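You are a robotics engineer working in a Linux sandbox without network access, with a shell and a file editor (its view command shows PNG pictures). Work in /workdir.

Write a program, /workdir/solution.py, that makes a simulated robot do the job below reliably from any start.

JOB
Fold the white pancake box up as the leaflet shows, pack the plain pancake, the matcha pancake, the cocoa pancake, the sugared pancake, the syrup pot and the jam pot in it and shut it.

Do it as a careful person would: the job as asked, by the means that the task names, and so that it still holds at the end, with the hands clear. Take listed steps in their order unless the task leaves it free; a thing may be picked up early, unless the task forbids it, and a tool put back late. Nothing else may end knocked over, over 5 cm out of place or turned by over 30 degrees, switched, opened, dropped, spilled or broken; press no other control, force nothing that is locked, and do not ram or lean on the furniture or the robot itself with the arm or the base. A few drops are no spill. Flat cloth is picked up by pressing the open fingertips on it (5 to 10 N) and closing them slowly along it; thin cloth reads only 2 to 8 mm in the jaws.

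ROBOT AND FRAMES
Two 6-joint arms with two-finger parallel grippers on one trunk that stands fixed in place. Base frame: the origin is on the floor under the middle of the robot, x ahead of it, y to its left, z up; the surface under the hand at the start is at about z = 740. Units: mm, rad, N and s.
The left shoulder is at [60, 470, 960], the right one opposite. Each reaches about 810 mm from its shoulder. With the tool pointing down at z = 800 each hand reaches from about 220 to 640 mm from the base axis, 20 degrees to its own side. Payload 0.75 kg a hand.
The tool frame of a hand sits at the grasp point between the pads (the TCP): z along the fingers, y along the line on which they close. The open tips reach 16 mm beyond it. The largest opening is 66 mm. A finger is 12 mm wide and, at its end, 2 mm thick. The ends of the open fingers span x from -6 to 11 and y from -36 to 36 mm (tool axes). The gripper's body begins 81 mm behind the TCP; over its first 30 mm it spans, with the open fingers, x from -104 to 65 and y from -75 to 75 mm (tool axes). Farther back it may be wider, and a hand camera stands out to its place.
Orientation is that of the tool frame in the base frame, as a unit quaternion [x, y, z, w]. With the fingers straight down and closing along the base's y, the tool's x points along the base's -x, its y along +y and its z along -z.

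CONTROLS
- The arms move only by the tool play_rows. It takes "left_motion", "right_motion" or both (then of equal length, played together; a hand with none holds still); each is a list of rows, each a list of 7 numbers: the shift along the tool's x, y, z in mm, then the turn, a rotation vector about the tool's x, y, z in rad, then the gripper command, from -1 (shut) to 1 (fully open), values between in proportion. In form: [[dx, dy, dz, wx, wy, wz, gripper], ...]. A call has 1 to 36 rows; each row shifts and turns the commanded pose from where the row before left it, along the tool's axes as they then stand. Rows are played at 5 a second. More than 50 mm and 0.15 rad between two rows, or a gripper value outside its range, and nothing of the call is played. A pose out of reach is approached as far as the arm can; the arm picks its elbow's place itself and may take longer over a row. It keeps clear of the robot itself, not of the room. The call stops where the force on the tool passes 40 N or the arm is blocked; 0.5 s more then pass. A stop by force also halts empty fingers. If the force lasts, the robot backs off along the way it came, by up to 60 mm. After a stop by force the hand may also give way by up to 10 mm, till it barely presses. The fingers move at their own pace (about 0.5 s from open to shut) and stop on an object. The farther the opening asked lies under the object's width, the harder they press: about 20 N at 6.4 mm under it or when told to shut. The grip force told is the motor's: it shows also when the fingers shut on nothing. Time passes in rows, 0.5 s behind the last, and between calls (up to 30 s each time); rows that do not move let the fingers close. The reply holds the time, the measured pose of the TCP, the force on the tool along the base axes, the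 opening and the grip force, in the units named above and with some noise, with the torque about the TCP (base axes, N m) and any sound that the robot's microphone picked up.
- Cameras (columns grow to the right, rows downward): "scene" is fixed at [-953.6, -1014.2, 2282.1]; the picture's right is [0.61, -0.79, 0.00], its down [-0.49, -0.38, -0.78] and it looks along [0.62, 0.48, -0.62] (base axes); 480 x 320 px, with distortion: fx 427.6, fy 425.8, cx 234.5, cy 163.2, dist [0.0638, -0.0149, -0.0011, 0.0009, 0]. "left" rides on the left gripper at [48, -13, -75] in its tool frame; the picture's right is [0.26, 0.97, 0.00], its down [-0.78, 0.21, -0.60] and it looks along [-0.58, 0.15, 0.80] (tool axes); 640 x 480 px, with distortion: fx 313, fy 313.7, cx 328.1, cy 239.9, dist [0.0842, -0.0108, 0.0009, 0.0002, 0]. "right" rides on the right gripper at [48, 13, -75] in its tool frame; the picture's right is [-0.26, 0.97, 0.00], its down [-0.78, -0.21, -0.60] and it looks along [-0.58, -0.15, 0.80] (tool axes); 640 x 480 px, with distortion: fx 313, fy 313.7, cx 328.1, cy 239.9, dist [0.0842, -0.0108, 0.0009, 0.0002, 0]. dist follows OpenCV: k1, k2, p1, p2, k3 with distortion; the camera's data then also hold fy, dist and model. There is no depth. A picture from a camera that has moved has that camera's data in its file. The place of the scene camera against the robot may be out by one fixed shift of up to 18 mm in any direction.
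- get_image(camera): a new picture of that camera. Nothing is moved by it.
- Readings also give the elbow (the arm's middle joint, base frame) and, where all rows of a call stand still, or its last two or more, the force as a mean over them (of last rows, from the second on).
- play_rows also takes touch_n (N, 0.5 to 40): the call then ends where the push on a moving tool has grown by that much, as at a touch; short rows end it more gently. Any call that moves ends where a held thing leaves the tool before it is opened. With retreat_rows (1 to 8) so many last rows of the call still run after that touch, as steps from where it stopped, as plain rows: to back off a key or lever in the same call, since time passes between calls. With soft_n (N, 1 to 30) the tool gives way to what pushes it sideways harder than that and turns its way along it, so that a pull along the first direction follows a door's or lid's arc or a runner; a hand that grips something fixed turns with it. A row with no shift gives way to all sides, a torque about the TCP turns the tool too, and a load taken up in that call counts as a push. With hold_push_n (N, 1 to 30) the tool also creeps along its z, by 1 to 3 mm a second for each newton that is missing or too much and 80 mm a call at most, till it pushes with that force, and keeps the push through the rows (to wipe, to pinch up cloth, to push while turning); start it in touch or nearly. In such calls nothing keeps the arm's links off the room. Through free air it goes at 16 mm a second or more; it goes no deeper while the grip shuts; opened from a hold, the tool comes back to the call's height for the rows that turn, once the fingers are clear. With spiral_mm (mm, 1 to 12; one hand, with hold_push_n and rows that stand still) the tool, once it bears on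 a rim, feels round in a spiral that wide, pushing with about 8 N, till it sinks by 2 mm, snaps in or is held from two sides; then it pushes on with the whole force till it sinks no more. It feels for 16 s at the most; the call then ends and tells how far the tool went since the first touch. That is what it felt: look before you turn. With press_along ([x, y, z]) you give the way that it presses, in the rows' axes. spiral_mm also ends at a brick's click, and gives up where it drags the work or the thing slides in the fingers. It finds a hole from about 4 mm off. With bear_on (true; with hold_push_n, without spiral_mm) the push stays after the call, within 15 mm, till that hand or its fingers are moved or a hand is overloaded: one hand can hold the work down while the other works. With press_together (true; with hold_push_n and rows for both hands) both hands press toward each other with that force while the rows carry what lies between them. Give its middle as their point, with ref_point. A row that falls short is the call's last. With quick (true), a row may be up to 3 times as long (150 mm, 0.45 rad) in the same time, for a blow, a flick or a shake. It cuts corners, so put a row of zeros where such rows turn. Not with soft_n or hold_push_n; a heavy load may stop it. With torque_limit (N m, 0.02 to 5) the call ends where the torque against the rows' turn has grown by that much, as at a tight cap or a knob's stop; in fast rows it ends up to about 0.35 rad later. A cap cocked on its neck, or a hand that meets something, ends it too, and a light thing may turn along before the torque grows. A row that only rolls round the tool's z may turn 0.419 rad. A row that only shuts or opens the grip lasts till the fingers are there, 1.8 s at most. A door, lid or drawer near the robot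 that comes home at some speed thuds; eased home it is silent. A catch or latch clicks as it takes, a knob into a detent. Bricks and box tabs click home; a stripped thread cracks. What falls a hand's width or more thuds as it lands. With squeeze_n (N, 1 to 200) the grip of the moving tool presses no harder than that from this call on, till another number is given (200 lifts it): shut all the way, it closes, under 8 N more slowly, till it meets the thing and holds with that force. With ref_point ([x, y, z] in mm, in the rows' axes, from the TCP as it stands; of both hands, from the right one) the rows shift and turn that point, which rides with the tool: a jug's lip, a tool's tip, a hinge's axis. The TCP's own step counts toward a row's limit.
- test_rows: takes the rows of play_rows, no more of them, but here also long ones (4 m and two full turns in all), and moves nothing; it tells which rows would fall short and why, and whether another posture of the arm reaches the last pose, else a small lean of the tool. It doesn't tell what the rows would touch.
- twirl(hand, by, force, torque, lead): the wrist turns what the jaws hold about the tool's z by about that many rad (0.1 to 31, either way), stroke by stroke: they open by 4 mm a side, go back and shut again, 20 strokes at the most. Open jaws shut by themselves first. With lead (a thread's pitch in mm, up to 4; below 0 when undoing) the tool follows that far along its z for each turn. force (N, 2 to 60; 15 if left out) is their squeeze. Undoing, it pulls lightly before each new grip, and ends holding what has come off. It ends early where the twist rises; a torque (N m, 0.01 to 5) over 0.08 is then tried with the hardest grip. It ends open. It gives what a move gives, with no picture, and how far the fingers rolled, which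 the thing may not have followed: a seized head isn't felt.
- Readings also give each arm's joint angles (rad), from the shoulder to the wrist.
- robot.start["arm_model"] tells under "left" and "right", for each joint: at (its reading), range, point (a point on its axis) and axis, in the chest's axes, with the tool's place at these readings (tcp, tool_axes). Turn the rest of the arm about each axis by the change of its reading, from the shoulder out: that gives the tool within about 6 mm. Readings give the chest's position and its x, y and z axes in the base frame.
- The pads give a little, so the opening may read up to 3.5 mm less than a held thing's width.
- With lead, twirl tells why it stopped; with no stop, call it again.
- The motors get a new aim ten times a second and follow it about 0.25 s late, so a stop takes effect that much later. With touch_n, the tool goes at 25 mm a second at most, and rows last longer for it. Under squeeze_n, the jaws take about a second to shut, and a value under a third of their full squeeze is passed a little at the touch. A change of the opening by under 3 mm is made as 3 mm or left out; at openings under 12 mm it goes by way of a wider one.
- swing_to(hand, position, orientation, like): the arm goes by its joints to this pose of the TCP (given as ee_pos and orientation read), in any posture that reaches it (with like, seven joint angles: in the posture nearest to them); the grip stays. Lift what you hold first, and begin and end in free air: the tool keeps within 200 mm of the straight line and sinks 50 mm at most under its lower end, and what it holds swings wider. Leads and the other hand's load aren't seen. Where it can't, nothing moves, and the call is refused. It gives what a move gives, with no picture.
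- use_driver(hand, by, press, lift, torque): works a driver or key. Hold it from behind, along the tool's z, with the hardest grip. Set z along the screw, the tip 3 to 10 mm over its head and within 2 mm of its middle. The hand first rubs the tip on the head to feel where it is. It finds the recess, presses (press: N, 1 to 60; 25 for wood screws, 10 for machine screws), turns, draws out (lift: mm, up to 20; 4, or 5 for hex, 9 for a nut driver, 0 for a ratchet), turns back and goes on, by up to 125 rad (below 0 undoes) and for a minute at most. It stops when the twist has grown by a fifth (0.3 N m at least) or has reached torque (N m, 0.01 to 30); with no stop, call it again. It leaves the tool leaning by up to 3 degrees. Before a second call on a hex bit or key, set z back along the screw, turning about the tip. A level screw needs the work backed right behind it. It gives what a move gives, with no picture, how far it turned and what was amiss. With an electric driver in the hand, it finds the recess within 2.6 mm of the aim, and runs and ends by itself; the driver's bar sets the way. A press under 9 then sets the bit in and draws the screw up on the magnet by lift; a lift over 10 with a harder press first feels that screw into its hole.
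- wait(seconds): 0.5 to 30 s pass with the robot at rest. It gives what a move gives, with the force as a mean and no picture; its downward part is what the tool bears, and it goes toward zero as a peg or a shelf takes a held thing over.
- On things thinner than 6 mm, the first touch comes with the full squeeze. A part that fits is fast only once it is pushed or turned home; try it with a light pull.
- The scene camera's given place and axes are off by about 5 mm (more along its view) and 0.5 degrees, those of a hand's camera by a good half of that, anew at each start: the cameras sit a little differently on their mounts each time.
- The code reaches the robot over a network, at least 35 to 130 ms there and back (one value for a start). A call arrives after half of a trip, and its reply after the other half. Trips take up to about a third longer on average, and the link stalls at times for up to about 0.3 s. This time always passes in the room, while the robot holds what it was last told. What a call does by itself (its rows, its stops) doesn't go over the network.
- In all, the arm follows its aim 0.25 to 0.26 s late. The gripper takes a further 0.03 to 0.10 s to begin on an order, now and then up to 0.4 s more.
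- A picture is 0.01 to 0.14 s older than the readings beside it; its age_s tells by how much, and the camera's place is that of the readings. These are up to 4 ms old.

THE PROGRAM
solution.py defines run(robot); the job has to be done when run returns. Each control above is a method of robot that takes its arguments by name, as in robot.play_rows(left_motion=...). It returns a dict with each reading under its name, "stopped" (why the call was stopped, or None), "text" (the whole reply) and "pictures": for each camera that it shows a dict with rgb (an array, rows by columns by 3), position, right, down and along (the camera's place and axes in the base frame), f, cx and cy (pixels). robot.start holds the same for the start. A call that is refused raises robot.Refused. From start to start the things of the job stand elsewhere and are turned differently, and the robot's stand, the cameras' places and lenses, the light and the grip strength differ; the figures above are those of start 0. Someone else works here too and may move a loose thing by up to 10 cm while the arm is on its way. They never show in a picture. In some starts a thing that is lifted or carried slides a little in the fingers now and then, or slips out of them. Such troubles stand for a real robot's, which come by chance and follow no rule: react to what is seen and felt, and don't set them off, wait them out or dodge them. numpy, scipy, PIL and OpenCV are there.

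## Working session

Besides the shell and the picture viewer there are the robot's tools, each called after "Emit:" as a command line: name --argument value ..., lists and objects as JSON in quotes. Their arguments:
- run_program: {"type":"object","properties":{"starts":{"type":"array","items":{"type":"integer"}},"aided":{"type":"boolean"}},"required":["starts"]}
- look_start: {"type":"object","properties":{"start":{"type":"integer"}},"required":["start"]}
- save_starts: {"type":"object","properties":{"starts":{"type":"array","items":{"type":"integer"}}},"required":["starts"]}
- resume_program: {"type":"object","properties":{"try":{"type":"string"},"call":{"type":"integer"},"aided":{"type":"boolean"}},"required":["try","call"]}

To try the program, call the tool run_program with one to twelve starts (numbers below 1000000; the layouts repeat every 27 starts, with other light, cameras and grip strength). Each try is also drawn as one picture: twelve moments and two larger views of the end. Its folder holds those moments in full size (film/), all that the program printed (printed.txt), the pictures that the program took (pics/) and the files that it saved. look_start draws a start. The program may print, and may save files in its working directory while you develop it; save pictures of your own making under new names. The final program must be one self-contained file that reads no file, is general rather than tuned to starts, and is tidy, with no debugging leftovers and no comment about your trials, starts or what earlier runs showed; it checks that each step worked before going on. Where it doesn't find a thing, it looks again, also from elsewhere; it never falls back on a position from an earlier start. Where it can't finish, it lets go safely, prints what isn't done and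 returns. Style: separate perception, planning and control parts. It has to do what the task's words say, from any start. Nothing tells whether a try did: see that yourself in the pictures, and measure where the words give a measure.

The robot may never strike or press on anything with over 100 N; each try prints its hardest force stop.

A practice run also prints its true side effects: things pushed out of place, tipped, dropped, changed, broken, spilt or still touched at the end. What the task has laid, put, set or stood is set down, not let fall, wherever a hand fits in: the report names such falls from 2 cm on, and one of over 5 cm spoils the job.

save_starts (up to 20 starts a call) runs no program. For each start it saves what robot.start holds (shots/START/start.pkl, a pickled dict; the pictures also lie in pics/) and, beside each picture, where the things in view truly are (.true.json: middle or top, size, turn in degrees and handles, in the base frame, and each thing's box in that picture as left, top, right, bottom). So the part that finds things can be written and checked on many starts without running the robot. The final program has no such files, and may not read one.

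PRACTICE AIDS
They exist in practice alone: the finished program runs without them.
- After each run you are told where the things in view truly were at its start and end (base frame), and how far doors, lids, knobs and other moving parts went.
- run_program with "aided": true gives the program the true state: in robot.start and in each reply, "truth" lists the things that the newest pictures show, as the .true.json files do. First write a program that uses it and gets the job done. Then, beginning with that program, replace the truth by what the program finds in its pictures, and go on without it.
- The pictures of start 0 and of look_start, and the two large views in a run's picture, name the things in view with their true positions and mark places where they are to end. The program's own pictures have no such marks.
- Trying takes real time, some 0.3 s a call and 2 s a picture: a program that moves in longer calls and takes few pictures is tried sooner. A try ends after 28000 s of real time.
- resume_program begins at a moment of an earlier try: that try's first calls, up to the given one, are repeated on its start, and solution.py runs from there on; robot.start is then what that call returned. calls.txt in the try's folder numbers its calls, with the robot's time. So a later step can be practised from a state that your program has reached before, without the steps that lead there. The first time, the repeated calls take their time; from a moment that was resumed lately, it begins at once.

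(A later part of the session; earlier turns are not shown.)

```bash
cd /workdir/runs/004_start5; ls -R . | head -60; cat calls.txt | cut -c1-300; cut -c1-400 printed.txt | head -70
```

```text
.:
calls.txt
film
film.png
pics
printed.txt
solution.py

./film:
00_0s.png
01_0s.png
02_5s.png
03_5s.png
04_5s.png
05_5s.png
06_8s.png
07_8s.png
08_8s.png
09_8s.png
10_8s.png
11_8s.png

./pics:
000_left.json
000_left.png
000_right.json
000_right.png
000_scene.json
000_scene.png
002_right.json
002_right.png
004_right.json
004_right.png
006_right.json
006_right.png
009_right.json
009_right.png
011_right.json
011_right.png
012_scene.json
012_scene.png
1 1.6 s play_rows
2 1.7 s get_image
3 2.5 s play_rows
4 2.6 s get_image
5 3.4 s play_rows
6 3.5 s get_image
7 5.4 s play_rows
8 5.5 s get_image
9 7.3 s play_rows
10 7.4 s get_image
11 7.5 s get_image
/workdir/runs/004_start5 ['.link', 'solution.py', 'printed.txt', 'pics']
want [480, -20, 980]
time_s: 1.6
left_ee_pos: [355.0, 349.4, 1024.4]
left_orientation: [0.0, 1.0, 0.001, -0.004]
left_contact_force: [0.1, -0.3, 0.2]
left_ft_torque: [-0.02, 0.05, 0.03]
left_gripper_width: 66.0
left_grasp_force: 0.0
left_joint angles: [0.387, -0.119, 0.0, 1.826, 0.002, 1.443, 0.386]
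left_elbow: [82.0, 461.0, 1264.9]
right_ee_pos: [435.3, -25.3, 1004.6]
right_orientation: [0.001, 0.995, 0.005, 0.099]
right_contact_force: [-2.6, -2.7, -0.5]
right_ft_torque: [0.16, -0.03, 0.04]
right_gripper_width: 66.0
right_grasp_force: 0.0
right_joint angles: [0.922, 0.939, 0.0, 0.253, -0.155, 1.82, 0.874]
right_elbow: [228.1, -249.2, 1088.9]
right hand out of reach, approached as far as the arm can: row 5 (row 5: the arm is stretched; short by 12.0 mm and 0.017 rad)
right joints allow a turn about the tool's z of: [2.094, -3.84]
chest position: [0.0, -0.1, 960.0]
chest axes: [[1.0, 0.0, 0.0], [0.0, 1.0, 0.0], [0.0, 0.0, 1.0]]
['stopped', 'text', 'time_s', 'left_ee_pos', 'left_orientation', 'left_contact_force', 'left_ft_torque', 'left_gripper_width', 'left_grasp_force', 'left_joint angles', 'left_elbow', 'right_ee_pos', 'right_orientation', 'right_contact_force', 'right_ft_torque', 'right_gripper_width', 'right_grasp_force', 'right_joint angles', 'right_elbow', 'right hand out of reach, approached as far as the arm can
taken dict_keys(['stopped', 'text', 'taken', 'truth', 'pictures'])
want [540, 40, 930]
time_s: 2.5
left_ee_pos: [355.0, 349.4, 1024.4]
left_orientation: [0.0, 1.0, 0.001, -0.004]
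left_contact_force: [-0.6, -0.6, 0.7]
left_ft_torque: [0.03, 0.03, 0.02]
left_gripper_width: 66.0
left_grasp_force: 0.1
left_joint angles: [0.387, -0.119, 0.0, 1.826, 0.002, 1.443, 0.386]
left_elbow: [82.0, 461.0, 1264.9]
right_ee_pos: [443.9, -22.4, 995.5]
right_orientation: [0.001, 0.993, 0.003, 0.114]
right_contact_force: [-0.3, -1.8, -0.2]
right_ft_torque: [0.16, -0.06, 0.05]
right_gripper_width: 66.0
right_grasp_force: 0.1
right_joint angles: [0.922, 0.969, 0.0, 0.23, -0.183, 1.796, 0.869]
right_elbow: [229.9, -245.9, 1081.0]
right hand out of reach, approached as far as the arm can: row 1 (row 1: the arm is stretched; short by 25.0 mm and 0.07 rad)
right joints allow a turn about the tool's z of: [2.094, -3.84]
chest position: [0.0, -0.1, 960.0]
chest axes: [[1.0, 0.0, 0.0], [0.0, 1.0, 0.0], [0.0, 0.0, 1.0]]
['stopped', 'text', 'time_s', 'left_ee_pos', 'left_orientation', 'left_contact_force', 'left_ft_torque', 'left_gripper_width', 'left_grasp_force', 'left_joint angles', 'left_elbow', 'right_ee_pos', 'right_orientation', 'right_contact_force', 'right_ft_torque', 'right_gripper_width', 'right_grasp_force', 'right_joint angles', 'right_elbow', 'right hand out of reach, approached as far as the arm can
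want [500, 40, 1000]
time_s: 3.4
left_ee_pos: [355.0, 349.4, 1024.4]
left_orientation: [0.0, 1.0, 0.001, -0.004]
left_contact_force: [1.6, 0.4, 0.6]
left_ft_torque: [-0.04, 0.03, -0.02]
left_gripper_width: 66.0
left_grasp_force: 0.0
left_joint angles: [0.387, -0.119, 0.0, 1.826, 0.002, 1.443, 0.386]
left_elbow: [82.0, 461.0, 1264.9]
right_ee_pos: [449.3, -18.4, 996.5]
right_orientation: [0.002, 0.99, 0.001, 0.141]
right_contact_force: [-1.0, -0.9, 1.4]
right_ft_torque: [-0.11, 0.15, -0.01]
right_gripper_width: 66.0
right_grasp_force: 0.1
right_joint angles: [0.934, 0.981, 0.0, 0.211, -0.229, 1.772, 0.871]
right_elbow: [228.0, -243.0, 1077.1]
right hand out of reach, approached as far as the arm can: row 1 (row 1: the arm is stretched; short by 10.0 mm and 0.052 rad)
right joints allow a turn about the tool's z of: [2.094, -3.84]
chest position: [0.0, -0.1, 960.0]
chest axes: [[1.0, 0.0, 0.0], [0.0, 1.0, 0.0], [0.0, 0.0, 1.0]]
```

View /workdir/runs/004_start5/film.png

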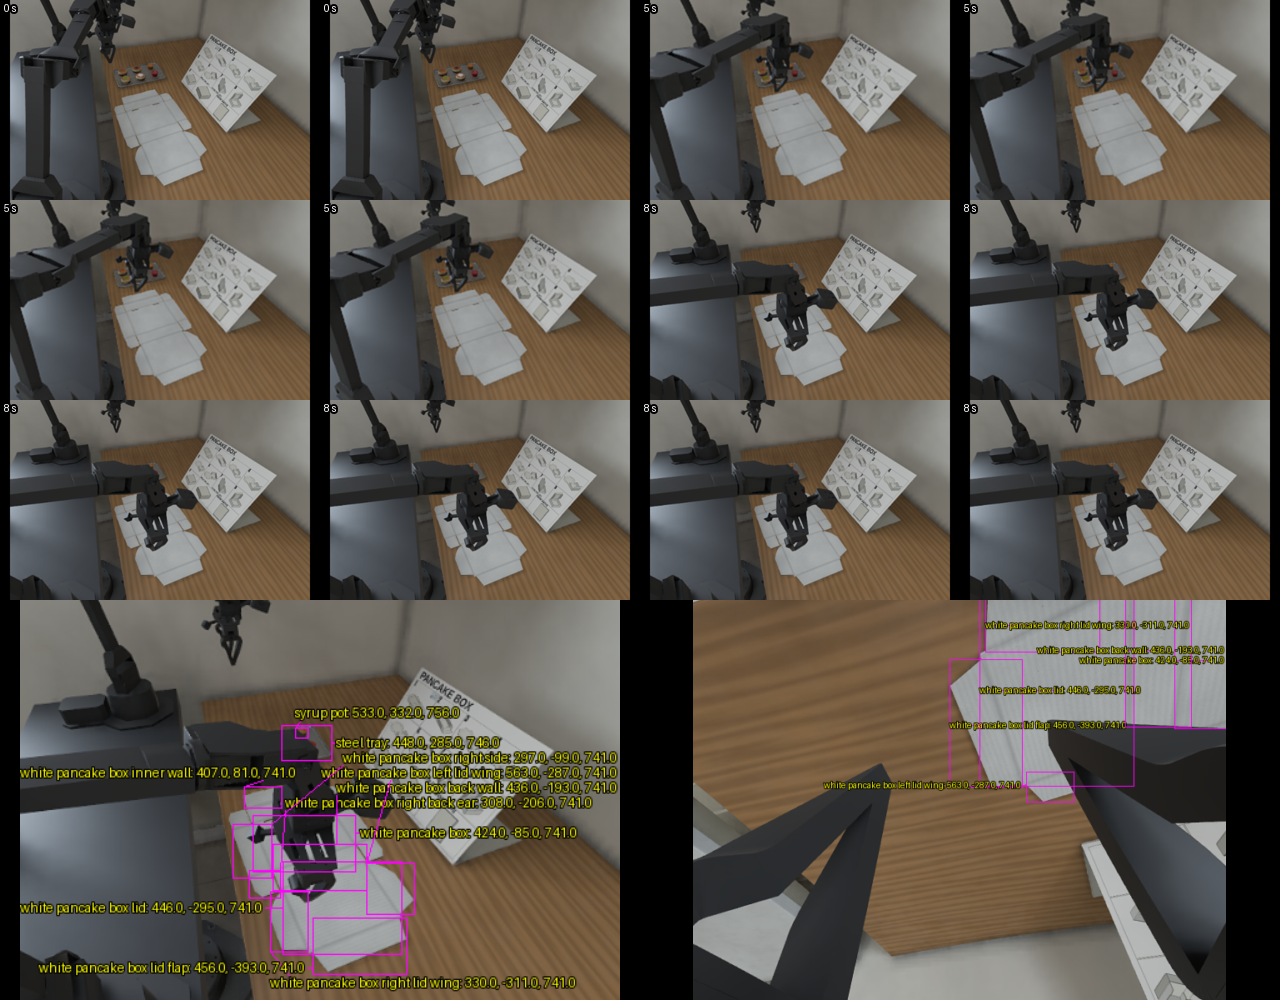

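```bash
cd /workdir/runs/004_start5; python3 -c "
from PIL import Image
im=Image.open('pics/006_right.png').rotate(180); im=im.crop((120,0,520,300)).resize((1600,1200),Image.LANCZOS); im.save('/tmp/a.png')"
```

```text
(no output)
```

View /tmp/a.png

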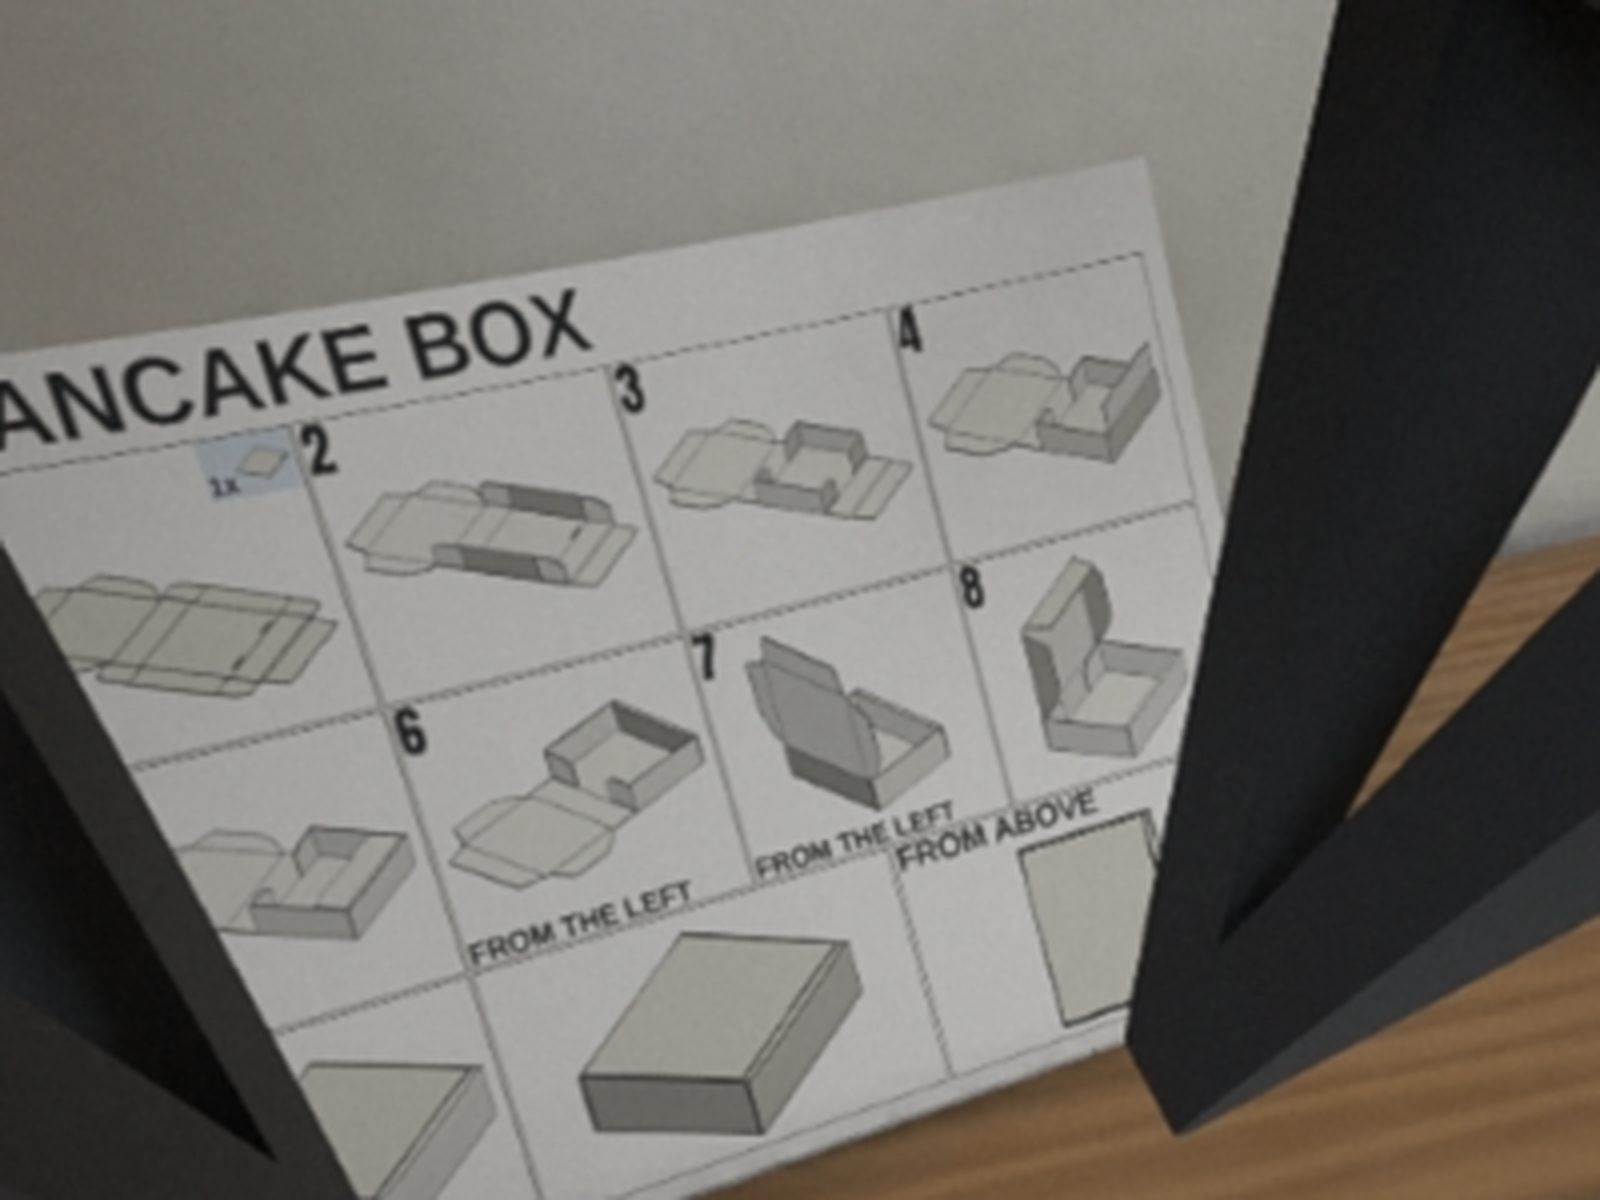

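```bash
cd /workdir; pip list 2>/dev/null | head -40; which gcc g++ cc; python3 --version; python3 -c "
import json,pickle,numpy as np,collections
acc=collections.defaultdict(list)
def add(th):
    b=th['white pancake box']; c=np.array(b['centre'][:2]); a=np.radians(b['yaw']+180)
    if 'white pancake box inner wall' in th and 'white pancake box back wall' in th:
        d=np.array(th['white pancake box inner wall']['centre'][:2])-th['white pancake box back wall']['centre'][:2]
        a=np.arctan2(d[1],d[0])-np.pi/2
    R=np.array([[np.cos(a),np.sin(a)],[-np.sin(a),np.cos(a)]])
    for n,t in th.items():
        if 'pivot' in t:
            acc[n].append(np.r_[R@(t['pivot'][:2]-c),R@(t['centre'][:2]-c),R@(t.get('handles',[t['centre']])[0][:2]-c)])
for s in range(27):
    th={}
    for c in ['scene','left','right']:
        for t in json.load(open(f'shots/{s}/pics/000_{c}.true.json'))['things']: th[t['name']]=t
    add(th)
for l in open('runs/004_start5/printed.txt'):
    if l.startswith('[{'):
        th={t['name']:t for t in json.loads(l)}; print(len(th),[n.replace('white pancake box ','') for n in th]); add(th)
for n,v in acc.items(): print(n,len(v),np.round(np.mean(v,0),1))
"
```

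```text
Python 3.13.15
16 ['white pancake box', 'plain pancake', 'inside', 'matcha pancake', 'cocoa pancake', 'sugared pancake', 'syrup pot', 'jam pot', 'right back ear', 'steel tray', 'back wall', 'right side', 'right lid wing', 'lid', 'right front ear', 'left back ear']
16 ['white pancake box', 'plain pancake', 'inside', 'matcha pancake', 'cocoa pancake', 'sugared pancake', 'syrup pot', 'jam pot', 'right lid wing', 'lid flap', 'lid', 'steel tray', 'right back ear', 'back wall', 'left lid wing', 'inner wall']
16 ['white pancake box', 'plain pancake', 'matcha pancake', 'cocoa pancake', 'sugared pancake', 'syrup pot', 'jam pot', 'right lid wing', 'lid flap', 'lid', 'steel tray', 'right back ear', 'back wall', 'left lid wing', 'inner wall', 'right side']
white pancake box front wall 27 [-0.000e+00  8.150e+01 -1.000e-01  1.083e+02 -1.000e-01  1.083e+02]
white pancake box right side 29 [-101.6   -0.2 -128.1   -0.2 -128.1   -0.2]
white pancake box wall top 27 [ -0.2 134.6  -0.  138.1  -0.  138.1]
white pancake box inner wall 29 [-1.000e-01  1.414e+02 -1.000e-01  1.675e+02 -1.000e-01  1.856e+02]
white pancake box back wall 20 [   0.   -81.6    0.  -108.4    0.  -108.4]
white pancake box right back ear 21 [-128.6  -78.3 -127.9 -107.6 -123.5 -130.4]
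white pancake box left front ear 19 [128.6  78.4 127.8 107.8 117.3 130.3]
white pancake box right front ear 24 [-128.9   78.  -128.1  107.2 -123.9  130. ]
white pancake box left side 11 [1.015e+02 1.000e-01 1.282e+02 5.000e-01 1.282e+02 5.000e-01]
white pancake box right lid wing 3 [ -96.8 -212.  -117.2 -214.9 -133.6 -227.2]
white pancake box lid 3 [-1.000e-01 -1.347e+02 -2.000e-01 -2.111e+02 -2.000e-01 -2.111e+02]
white pancake box left back ear 1 [ 128.5  -78.9  128.4 -108.   117.9 -131. ]
white pancake box lid flap 2 [-3.000e-01 -2.876e+02 -6.000e-01 -3.097e+02 -2.000e-01 -3.248e+02]
white pancake box left lid wing 2 [  97.3 -211.4  117.  -215.5  133.8 -227.3]which: no gcc in (/usr/local/sbin:/usr/local/bin:/usr/sbin:/usr/bin:/sbin:/bin)
which: no g++ in (/usr/local/sbin:/usr/local/bin:/usr/sbin:/usr/bin:/sbin:/bin)
which: no cc in (/usr/local/sbin:/usr/local/bin:/usr/sbin:/usr/bin:/sbin:/bin)
```

View /workdir/runs/004_start5/pics/009_right.png

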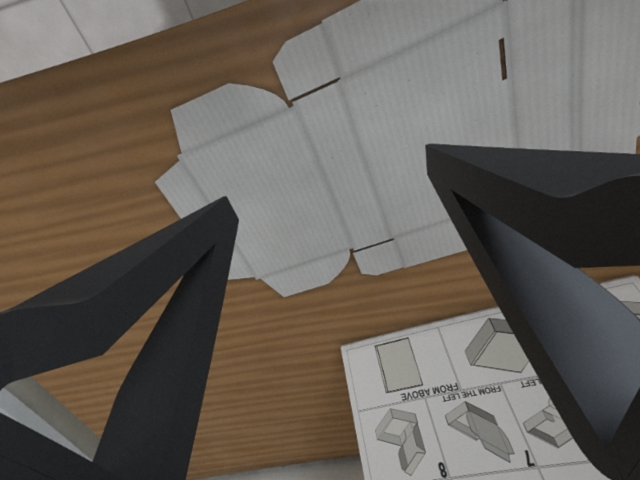

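```bash
mkdir -p /workdir/dev; cd /workdir; cat > dev/base.py <<'EOF'
import numpy as np, json, pickle
from scipy.spatial.transform import Rotation as Rot
np.set_printoptions(precision=1,suppress=True,linewidth=200)
DOWN=np.array([[-1.,0,0],[0,1,0],[0,0,-1]])
def rv(v): return Rot.from_rotvec(v).as_matrix()
def rz(a): return rv([0,0,np.radians(a)])
def ry(a): return rv([0,np.radians(a),0])
def rx(a): return rv([np.radians(a),0,0])
def logR(R): return Rot.from_matrix(R).as_rotvec()
def V(*a): return np.array(a,float)
SH={'left':V(60,470,960),'right':V(60,-470,960)}
def ik(h,p,R):
    """returns wrist dist, (j1,j2,j3,j4,j5,j6) with right-arm sign convention"""
    w=p-200*R[:,2]-SH[h]; d=np.linalg.norm(w); a,b=305.9,300.
    j1=np.arctan2(w[1],w[0]); dd=min(d,a+b-1e-6)
    j3=np.arccos((dd*dd-a*a-b*b)/(2*a*b))
    j2=np.arctan2(np.hypot(w[0],w[1]),w[2])-np.arctan2(b*np.sin(j3),a+b*np.cos(j3))
    F=rv([0,0,j1])@rv([0,j2+j3,0])
    M=F.T@R
    j5=np.arccos(np.clip(M[2,2],-1,1)); j4=np.arctan2(M[1,2],M[0,2]); j6=np.arctan2(M[2,1],-M[2,0])
    return d,np.array([j1,j2,j3,j4,j5,j6])
def aim(z,yhint):
    z=np.array(z,float); z/=np.linalg.norm(z); y=np.array(yhint,float); y=y-z*(y@z); y/=np.linalg.norm(y)
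    return np.c_[np.cross(y,z),y,z]
def interp(p0,R0,p1,R1,n):
    w=logR(R0.T@R1)
    return [(p0+(p1-p0)*(i+1)/n,R0@rv(w*(i+1)/n)) for i in range(n)]
class Bot:
    def __init__(s,robot):
        s.robot=robot; s.r=robot.start; s.log=[]; s.shots=[]
        if 'left_ee_pos' not in s.r: s.r=robot.wait(seconds=0.5)
        s.cmd={h:s.pose(h) for h in SH}; s.g={h:min(1,s.r[h+'_gripper_width']/33-1) for h in SH}
    def pose(s,h): return V(*s.r[h+'_ee_pos']),Rot.from_quat(s.r[h+'_orientation']).as_matrix()
    def force(s,h): return V(*s.r[h+'_contact_force'])
    def play(s,paths,**kw):
        n=max(len(v) for v in paths.values())
        for k in range(0,n,36):
            a={}
            for h,path in paths.items():
                rows=[]; p,R=s.cmd[h]
                for i in range(k,min(n,k+36)):
                    e=path[min(i,len(path)-1)]
                    if len(e)>2 and e[2] is not None: s.g[h]=e[2]
                    rows.append([*map(float,R.T@(e[0]-p)),*map(float,logR(R.T@e[1])),float(np.clip(s.g[h],-1,1))]); p,R=e[0],e[1]
                s.cmd[h]=(p,R); a[h+'_motion']=rows
            s.r=s.robot.play_rows(**a,**kw)
            extra=[l for l in s.r['text'].split('\n') if not l.startswith(('left_','right_','chest','time_s','truth')) and 'joints allow' not in l]
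            if extra or s.r['stopped']: print('   !',s.r['stopped'],extra)
            if s.r['stopped']: break
        return s.r
    def path(s,h,p,R=None,g=None,step=40,ast=0.13,n=None):
        p0,R0=s.cmd[h]; p=np.array(p,float); R=R0 if R is None else R
        if n is None: n=max(1,int(np.ceil(max(np.linalg.norm(p-p0)/step,np.linalg.norm(logR(R0.T@R))/ast))))
        return [(a,b,g) for a,b in interp(p0,R0,p,R,n)]
    def go(s,h,p,R=None,g=None,step=40,ast=0.13,n=None,**kw):
        return s.play({h:s.path(h,p,R,g,step,ast,n)},**kw)
    def show(s,h,tag=''):
        p,R=s.pose(h); c,C=s.cmd[h]
        print(tag,h,'t',s.r['time_s'],'p',p,'err',p-c,'rot',np.degrees(logR(R@C.T)),'F',s.force(h),'w',s.r[h+'_gripper_width'])
    def shot(s,cam):
        x=s.robot.get_image(camera=cam); pic=x['pictures'][cam]
        s.shots.append(dict(cam=cam,pic=pic,truth=x.get('truth'),r={k:v for k,v in s.r.items() if k not in('pictures','text','truth')}))
        s.truth=x.get('truth'); return pic
    def save(s): pickle.dump(s.shots,open('shots.pkl','wb'))
def tr(truth): return {t['name'].replace('white pancake box ',''):t for t in truth}
def angles(truth):
    t=tr(truth); b=t.get('white pancake box',{})
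    return f"box {b.get('centre')} yaw {b.get('yaw')} tilt {b.get('tilt')} | "+', '.join(f"{n} {v['now']:.0f}" for n,v in sorted(t.items()) if 'now' in v)
EOF
cat > solution.py <<'EOF'
import sys; sys.path.insert(0,'/workdir/dev')
from base import *
def run(robot):
    b=Bot(robot)
    for h in SH: print(ik(h,*b.pose(h))[1]*100, b.r[h+'_joint angles'])
    b.go('left',[300,420,950],DOWN); b.show('left')
    b.go('right',[350,-250,950],ry(15)@DOWN); b.show('right'); print('truth' in b.r, len(b.r.get('truth') or []))
    for i in range(3):
        b.go('right',[350,-250,950]); b.show('right')
    b.shot('right')
    for p,R in [([420,-250,1000],ry(20)),([400,-120,960],rx(15)@ry(15)),([380,-60,950],rx(20)@ry(10)),([400,-150,950],rz(60)@ry(10)),([400,-250,950],rz(90)@ry(10)),([430,-330,900],ry(15)),([400,-200,880],rz(90)@ry(-15)),([330,-150,880],rz(0)@ry(5)),([450,-170,880],rz(-30)@ry(0))]:
        b.go('right',p,R@DOWN); b.show('right'); print(ik('right',*b.pose('right'))[0],ik('right',*b.pose('right'))[1]*100, b.r['right_joint angles']); b.shot('right')
    b.go('right',[350,-450,950],DOWN)
    for p,R in [([380,100,960],rx(-20)@ry(15)),([400,50,950],rz(-60)@ry(5)),([400,20,930],rz(-90)@ry(0)),([400,80,880],rz(-90)@ry(10)),([330,20,880],rz(-30)@ry(5)),([480,50,880],rz(-60)@ry(0))]:
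        b.go('left',p,R@DOWN); b.show('left'); print(ik('left',*b.pose('left'))[0],ik('left',*b.pose('left'))[1]*100, b.r['left_joint angles']); b.shot('left')
    b.save()
EOF
```

```text
(no output)
```

Emit:
run_program --starts '[5]' --aided true

```text
start 5: the program ran to its end; ended at 40 s after 37 calls; force stops 0; side effects: none; picture: runs/005_start5/film.png
truly, at the start (base frame, mm): white pancake box middle [424.0, -85.0, 741.0], turned -174.0 degrees; plain pancake middle [354.0, 323.0, 756.0], turned 93.0 degrees; white pancake box inside top [424.0, -87.0, 743.0], turned -174.0 degrees; matcha pancake middle [358.0, 237.0, 756.0], turned 173.0 degrees; cocoa pancake middle [444.0, 327.0, 756.0], turned -107.0 degrees; sugared pancake middle [448.0, 242.0, 756.0], turned -27.0 degrees; syrup pot middle [533.0, 332.0, 756.0], turned -87.0 degrees; jam pot middle [538.0, 246.0, 756.0], turned -87.0 degrees; steel tray middle [448.0, 285.0, 746.0], turned -87.0 degrees; white pancake box right front ear middle [286.0, 8.0, 741.0], turned to -0.0 degrees (shut 90.0, open 0.0); white pancake box right side middle [297.0, -99.0, 741.0], turned to 0.0 degrees (shut 90.0, open 0.0); white pancake box front wall middle [413.0, 22.0, 741.0], turned to -0.0 degrees (shut 90.0, open 0.0); white pancake box wall top middle [410.0, 52.0, 741.0], turned to -0.0 degrees (shut 90.0, open 0.0); white pancake box inner wall middle [407.0, 81.0, 741.0], turned to -0.0 degrees (shut 90.0, open 0.0); white pancake box right back ear middle [308.0, -206.0, 741.0], turned to 0.0 degrees (shut 90.0, open 0.0); white pancake box back wall middle [436.0, -193.0, 741.0], turned to -0.0 degrees (shut 90.0, open 0.0)
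truly, at the end (base frame, mm): white pancake box middle [424.0, -85.0, 741.0], turned -174.0 degrees; plain pancake middle [354.0, 323.0, 756.0], turned 93.0 degrees; matcha pancake middle [358.0, 237.0, 756.0], turned 173.0 degrees; cocoa pancake middle [444.0, 327.0, 756.0], turned -107.0 degrees; sugared pancake middle [448.0, 242.0, 756.0], turned -27.0 degrees; jam pot middle [538.0, 246.0, 756.0], turned -87.0 degrees; white pancake box left front ear middle [540.0, 35.0, 741.0], turned to -0.0 degrees (shut 90.0, open 0.0); white pancake box wall top middle [410.0, 52.0, 741.0], turned to -0.0 degrees (shut 90.0, open 0.0); white pancake box front wall middle [413.0, 22.0, 741.0], turned to -0.0 degrees (shut 90.0, open 0.0); white pancake box inner wall middle [407.0, 81.0, 741.0], turned to -0.0 degrees (shut 90.0, open 0.0); white pancake box left side middle [552.0, -72.0, 741.0], turned to 0.0 degrees (shut 90.0, open 0.0); white pancake box lid flap middle [456.0, -393.0, 741.0], turned to 0.0 degrees (shut 90.0, open 0.0); white pancake box right lid wing middle [330.0, -311.0, 741.0], turned to 0.0 degrees (shut 90.0, open 0.0); white pancake box right side middle [297.0, -99.0, 741.0], turned to 0.0 degrees (shut 90.0, open 0.0); steel tray middle [448.0, 285.0, 746.0], turned -87.0 degrees; white pancake box lid middle [446.0, -295.0, 741.0], turned to 0.0 degrees (shut 90.0, open 0.0)
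truly, parts that move: white pancake box right front ear turns from 90 (shut) to 0 (open) degrees: -0 at the start, -0 to -0 on the way, -0 at the end; white pancake box right side turns from 90 (shut) to 0 (open) degrees: 0 at the start, 0 to 0 on the way, 0 at the end; white pancake box front wall turns from 90 (shut) to 0 (open) degrees: -0 at the start, -0 to -0 on the way, -0 at the end; white pancake box wall top turns from 90 (shut) to 0 (open) degrees: -0 at the start, -0 to -0 on the way, -0 at the end; white pancake box inner wall turns from 90 (shut) to 0 (open) degrees: -0 at the start, -0 to -0 on the way, -0 at the end; white pancake box right back ear turns from 90 (shut) to 0 (open) degrees: 0 at the start, 0 to 0 on the way, 0 at the end; white pancake box back wall turns from 90 (shut) to 0 (open) degrees: -0 at the start, -0 to -0 on the way, -0 at the end; white pancake box right lid wing turns from 90 (shut) to 0 (open) degrees: 0 at the start, 0 to 0 on the way, 0 at the end
12.3 p [ 400.2 -148.5  941.3] err [ 0.2  1.5 -8.7] rot [ 0.1  0.9 -0.6] F [5.4 4.8 0.2] w 66.0
534.0699093937153 [ 77.2  74.4  98.4  -3.4 159.2 -26.4] [0.771, 0.55, 0.0, 1.178, -0.035, 1.593, -0.264]
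 right t 14.0 p [ 399.3 -247.7  941.9] err [-0.7  2.3 -8.1] rot [-0.3  1.4 -0.4] F [ 5.6  3.5 -0.8] w 66.0
465.769740257949 [ 64.3  49.1 138.8 -13.1 139.2 -89.1] [0.644, 0.297, 0.0, 1.583, -0.131, 1.393, -0.892]
 right t 17.3 p [ 431.9 -327.1  904.9] err [1.9 2.9 4.9] rot [ 1.2 -0.3  0.6] F [0.4 1.  1.7] w 66.0
466.04439334263 [ 31.8  58.4 138.7   9.8 141.   27.7] [0.319, 0.389, 0.0, 1.583, 0.098, 1.41, 0.276]
 right t 20.6 p [ 399.  -201.3  875.1] err [-1.  -1.3 -4.9] rot [ 0.   1.2 -0.2] F [5.1 2.7 0.5] w 66.0
420.0086287813754 [  56.4   51.5  161.    29.5   91.3 -117.1] [0.564, 0.321, 0.0, 1.805, 0.293, 0.913, -1.169]
 right t 23.9 p [ 329.2 -151.   885.1] err [-0.8 -1.   5.1] rot [ 0.5 -0.3  0.2] F [-3.1 -3.8 -0.1] w 66.0
444.7555475296777 [ 83.8  55.  149.3   7.3 114.9  80.3] [0.838, 0.354, 0.0, 1.689, 0.073, 1.147, 0.801]
 right t 25.6 p [ 445.1 -168.1  885.6] err [-4.9  1.9  5.6] rot [ 0.9 -0.2  0.5] F [-5.4 -3.9 -0.5] w 66.0
502.7209474926955 [ 66.1  73.3 118.4   1.  121.2 117.3] [0.66, 0.538, 0.0, 1.379, 0.014, 1.213, 1.169]
 left t 30.3 p [379.5 103.9 962.2] err [-0.5  3.9  2.2] rot [ 0.4 -0.8  0.2] F [-4.7  3.5 -1.2] w 66.0
510.63718403390334 [-68.5  63.8 113.7 -42.9 136.9 -55.2] [0.684, 0.443, 0.0, 1.332, 0.429, 1.37, 0.552]
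 left t 32.9 p [402.5  51.  950.8] err [2.5 1.  0.8] rot [ 0.2 -0.1  0.3] F [-6.3  6.7 -2.3] w 66.0
590.2135440157256 [-89.2 101.7  45.6   1.7 175.7  15.3] [0.892, 0.824, 0.0, 0.648, -0.017, 1.759, -0.155]
 left t 34.7 p [402.4  23.  931.9] err [2.4 3.  1.9] rot [ 0.4 -0.2  0.5] F [-2.5  3.5  1. ] w 66.0
589.3109497912118 [-92.  104.3  46.9   0.8 163.3  64.3] [0.92, 0.85, 0.0, 0.66, -0.009, 1.637, -0.644]
 left t 35.9 p [398.7  83.5 861.4] err [ -1.3   3.5 -18.6] rot [ 1.8  1.1 -0.2] F [ 5.2 -8.6 -0.9] w 66.0
556.0295418399136 [-89.5  99.1  81.7  11.4 150.6  66.2] [0.895, 0.796, 0.0, 1.014, -0.113, 1.506, -0.661]
 left t 38.4 p [331.   23.9 860.8] err [  1.    3.9 -19.2] rot [ 2.4  0.7 -0.3] F [ 3.8 -6.2 -0.8] w 66.0
554.5363929126347 [-101.4   98.    82.9   -2.9  145.   -48.2] [1.014, 0.785, 0.0, 1.023, 0.03, 1.452, 0.48]
 left t 40.4 p [479.2  50.6 879.2] err [-0.8  0.6 -0.8] rot [ 0.1 -0.1  0.1] F [-4.7  4.1 -1.2] w 66.0
604.9438394694886 [-78.6 131.7  11.2   0.2 171.3  25.9] [0.787, 1.124, 0.0, 0.304, -0.003, 1.716, -0.26]
```

```bash
cd /workdir/runs/005_start5; head -16 printed.txt | cut -c1-250; cat > /workdir/dev/mont.py <<'EOF'
import sys,glob
from PIL import Image, ImageDraw
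def mont(files,out='/tmp/a.png',cols=3,w=520):
    ims=[Image.open(f).convert('RGB') for f in files]; h=w*3//4
    W=Image.new('RGB',(cols*w,((len(ims)+cols-1)//cols)*h))
    for i,(im,f) in enumerate(zip(ims,files)):
        im=im.resize((w,int(w*im.height/im.width)),Image.LANCZOS); ImageDraw.Draw(im).text((4,4),f.split('/')[-1],fill=(255,255,0))
        W.paste(im,((i%cols)*w,(i//cols)*h))
    W.save(out)
if __name__=='__main__':
    mont(sys.argv[3:],cols=int(sys.argv[1]),w=int(sys.argv[2]))
EOF
python3 /workdir/dev/mont.py 4 400 $(ls pics/*.png | tail -n +4)
```

```text
[-38.7   7.5 163.2  -0.1 144.3 -38.7] [0.387, -0.119, 0.0, 1.826, 0.002, 1.443, 0.386]
[109.8  79.4  48.5  -0.1 187.3 109.7] [1.098, 0.6, 0.0, 0.679, 0.0, 1.876, 1.096]
 left t 1.3 p [300.  416.6 950.4] err [ 0.  -3.4  0.4] rot [0.2 0.8 0.1] F [ 4.1 -1.5  0.4] w 66.0
 right t 3.5 p [ 352.4 -249.9  945.5] err [ 2.4  0.1 -4.5] rot [-0.1  1.2  0. ] F [ 5.9  3.4 -0.4] w 66.0
True 16
 right t 4.3 p [ 352.4 -250.1  945.6] err [ 2.4 -0.1 -4.4] rot [0.  1.2 0.1] F [ 4.2  2.6 -0.3] w 66.0
 right t 5.1 p [ 352.3 -250.2  945.7] err [ 2.3 -0.2 -4.3] rot [0.  1.2 0.1] F [ 4.2  2.  -0.2] w 66.0
 right t 5.9 p [ 352.2 -250.2  945.7] err [ 2.2 -0.2 -4.3] rot [0.  1.2 0.1] F [ 3.7  3.2 -0.1] w 66.0
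 right t 7.2 p [ 418.7 -248.6 1004.6] err [-1.3  1.4  4.6] rot [ 0.6 -0.3  0.2] F [-5.5 -2.9 -1.2] w 66.0
532.9623116955306 [ 47.6  62.8  99.2  16.8 182.3  48.7] [0.476, 0.433, 0.0, 1.189, 0.169, 1.822, 0.487]
 right t 8.7 p [ 402.  -121.9  967.4] err [ 2.  -1.9  7.4] rot [ 0.7 -0.3  0.3] F [-0.1  0.2  2.3] w 66.0
528.8380726214258 [ 64.6  69.1 102.   37.1 148.7  56.1] [0.646, 0.496, 0.0, 1.216, 0.372, 1.487, 0.559]
 right t 9.8 p [382.2 -63.5 960.1] err [ 2.2 -3.5 10.1] rot [ 0.7 -0.3  0.5] F [0.7 0.  1. ] w 66.0
524.1467052370614 [ 75.7  69.1 105.1  39.5 129.8  62.8] [0.757, 0.496, 0.0, 1.246, 0.394, 1.299, 0.628]
 right t 12.3 p [ 400.2 -148.5  941.3] err [ 0.2  1.5 -8.7] rot [ 0.1  0.9 -0.6] F [5.4 4.8 0.2] w 66.0
534.0699093937153 [ 77.2  74.4  98.4  -3.4 159.2 -26.4] [0.771, 0.55, 0.0, 1.178, -0.035, 1.593, -0.264]
```

View /tmp/a.png

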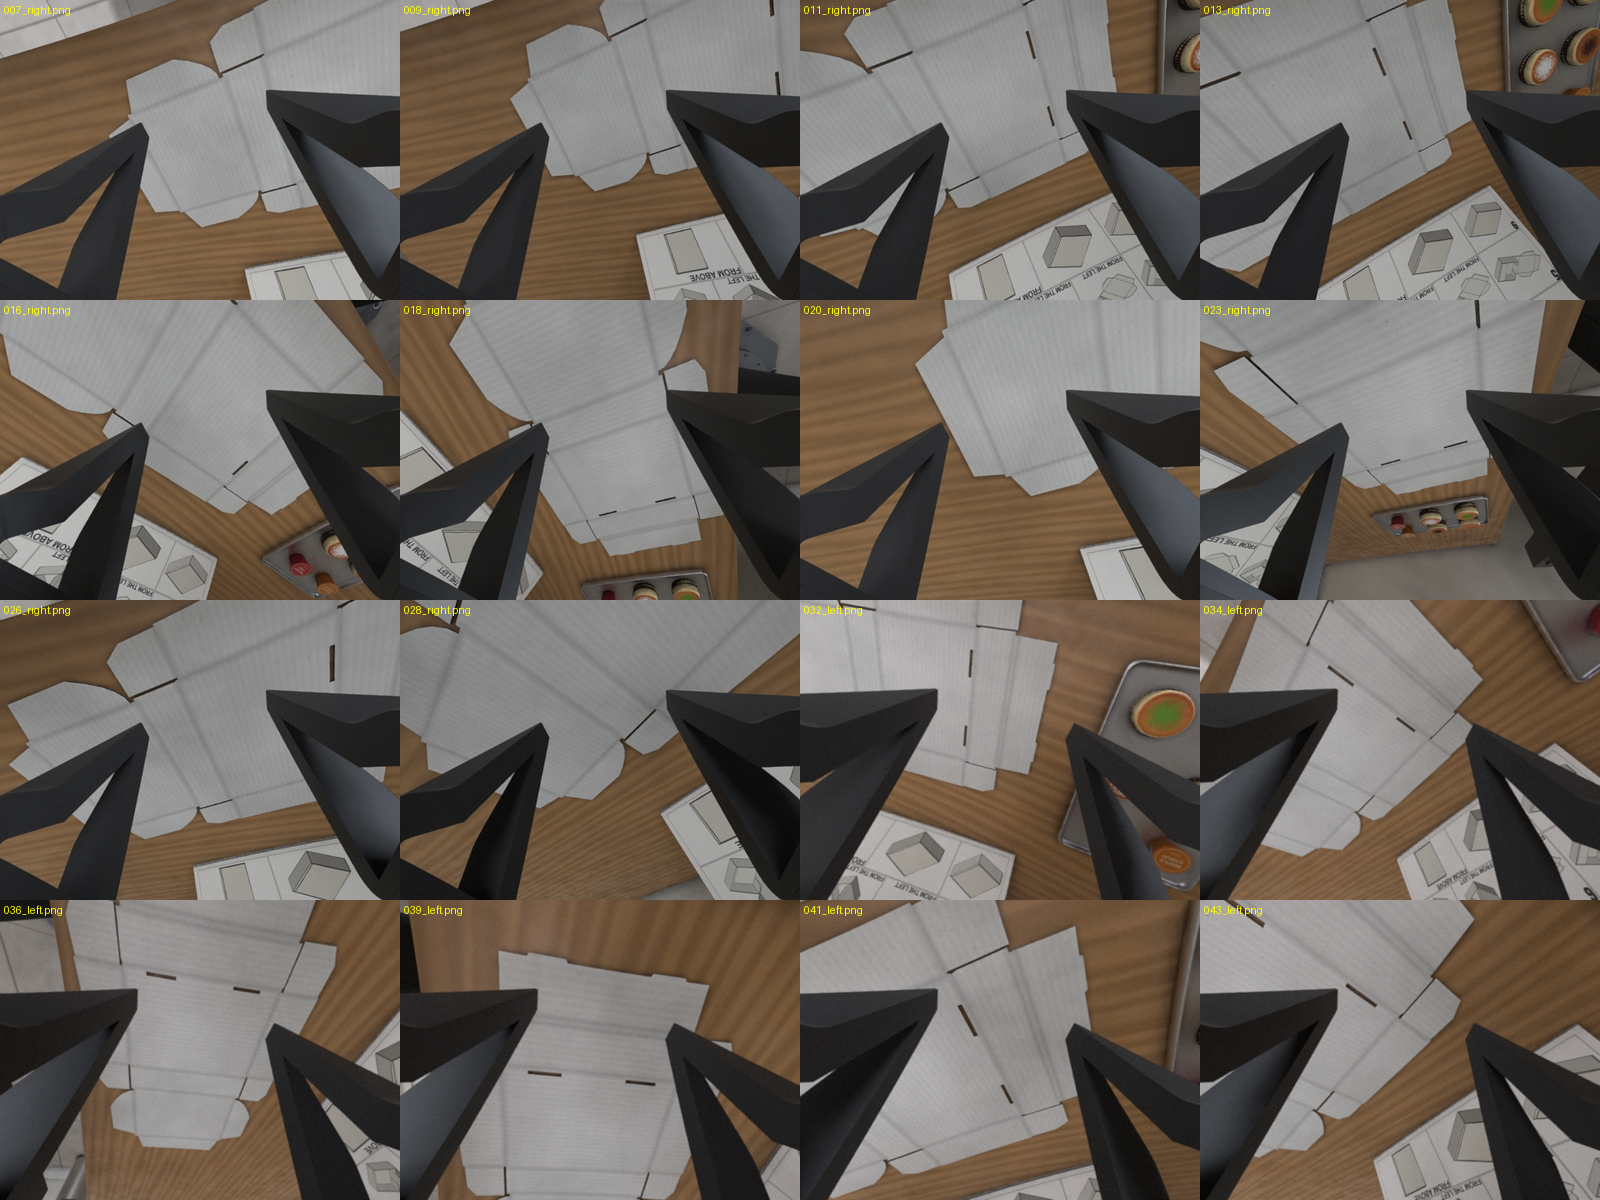

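```bash
cd /workdir; cat > dev/vis.py <<'EOF'
from base import *
import cv2
from scipy.optimize import least_squares
from scipy.ndimage import map_coordinates
class Cam:
    def __init__(s,pic):
        s.p=np.array(pic['position'],float); R=np.c_[pic['right'],pic['down'],pic['along']]; u,_,vt=np.linalg.svd(R); s.R=u@vt
        s.K=np.array([[pic['f'],0,pic['cx']],[0,pic.get('fy',pic['f']),pic['cy']],[0,0,1.]]); s.d=np.array(pic.get('dist',[0]*5),float); s.rgb=pic.get('rgb')
    def moved(s,x):
        import copy; c=copy.copy(s); c.p=s.p+x[:3]; c.R=rv(x[3:6])@s.R; return c
    def proj(s,P):
        q=(np.atleast_2d(P)-s.p)@s.R; z=np.maximum(q[:,2],1e-3); x=q[:,0]/z; y=q[:,1]/z; r=np.minimum(x*x+y*y,4); k1,k2,p1,p2,k3=s.d
        f=1+k1*r+k2*r*r
        return np.c_[(x*f+2*p1*x*y+p2*(r+2*x*x))*s.K[0,0]+s.K[0,2],(y*f+p1*(r+2*y*y)+2*p2*x*y)*s.K[1,1]+s.K[1,2]]
    def ray(s,uv):
        n=cv2.undistortPoints(np.array(uv,float).reshape(-1,1,2),s.K,s.d)[:,0]; return np.c_[n,np.ones(len(n))]@s.R.T
    def plane(s,uv,z):
        d=s.ray(uv); return s.p+d*((z-s.p[2])/d[:,2:3])
def boxT(x,y,yaw): return V(x,y,740),rz(yaw)
def ortho(cam,T,u0,u1,v0,v1,res=0.5,z=3,img=None):
    U,W=np.meshgrid(np.arange(u0,u1,res),np.arange(v0,v1,res),indexing='ij')
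    P=np.c_[U.ravel(),W.ravel(),np.full(U.size,z)]@T[1].T+T[0]; uv=cam.proj(P).reshape(*U.shape,2).astype(np.float32)
    return cv2.remap(cam.rgb if img is None else img,uv[...,0],uv[...,1],cv2.INTER_LINEAR)
EOF
cd dev; python3 - <<'EOF'
from vis import *
S=pickle.load(open('../runs/005_start5/shots.pkl','rb'))
T=boxT(424,-85,6)
ims=[]
for i in [0,1,2,3,5,10,11,12,13]:
    o=ortho(Cam(S[i]['pic']),T,-200,200,-360,240,1.15)
    for u in(-101.5,101.5): cv2.line(o,(0,int((u+200)/1.15)),(999,int((u+200)/1.15)),(255,0,0))
    for v in(-81.5,81.5,-134.7,-287.6,134.6): cv2.line(o,(int((v+360)/1.15),0),(int((v+360)/1.15),999),(255,0,0))
    ims.append(o)
cv2.imwrite('/tmp/a.png',np.vstack([np.hstack(ims[k:k+3]) for k in(0,3,6)])[...,::-1])
EOF
```

```text
(no output)
```

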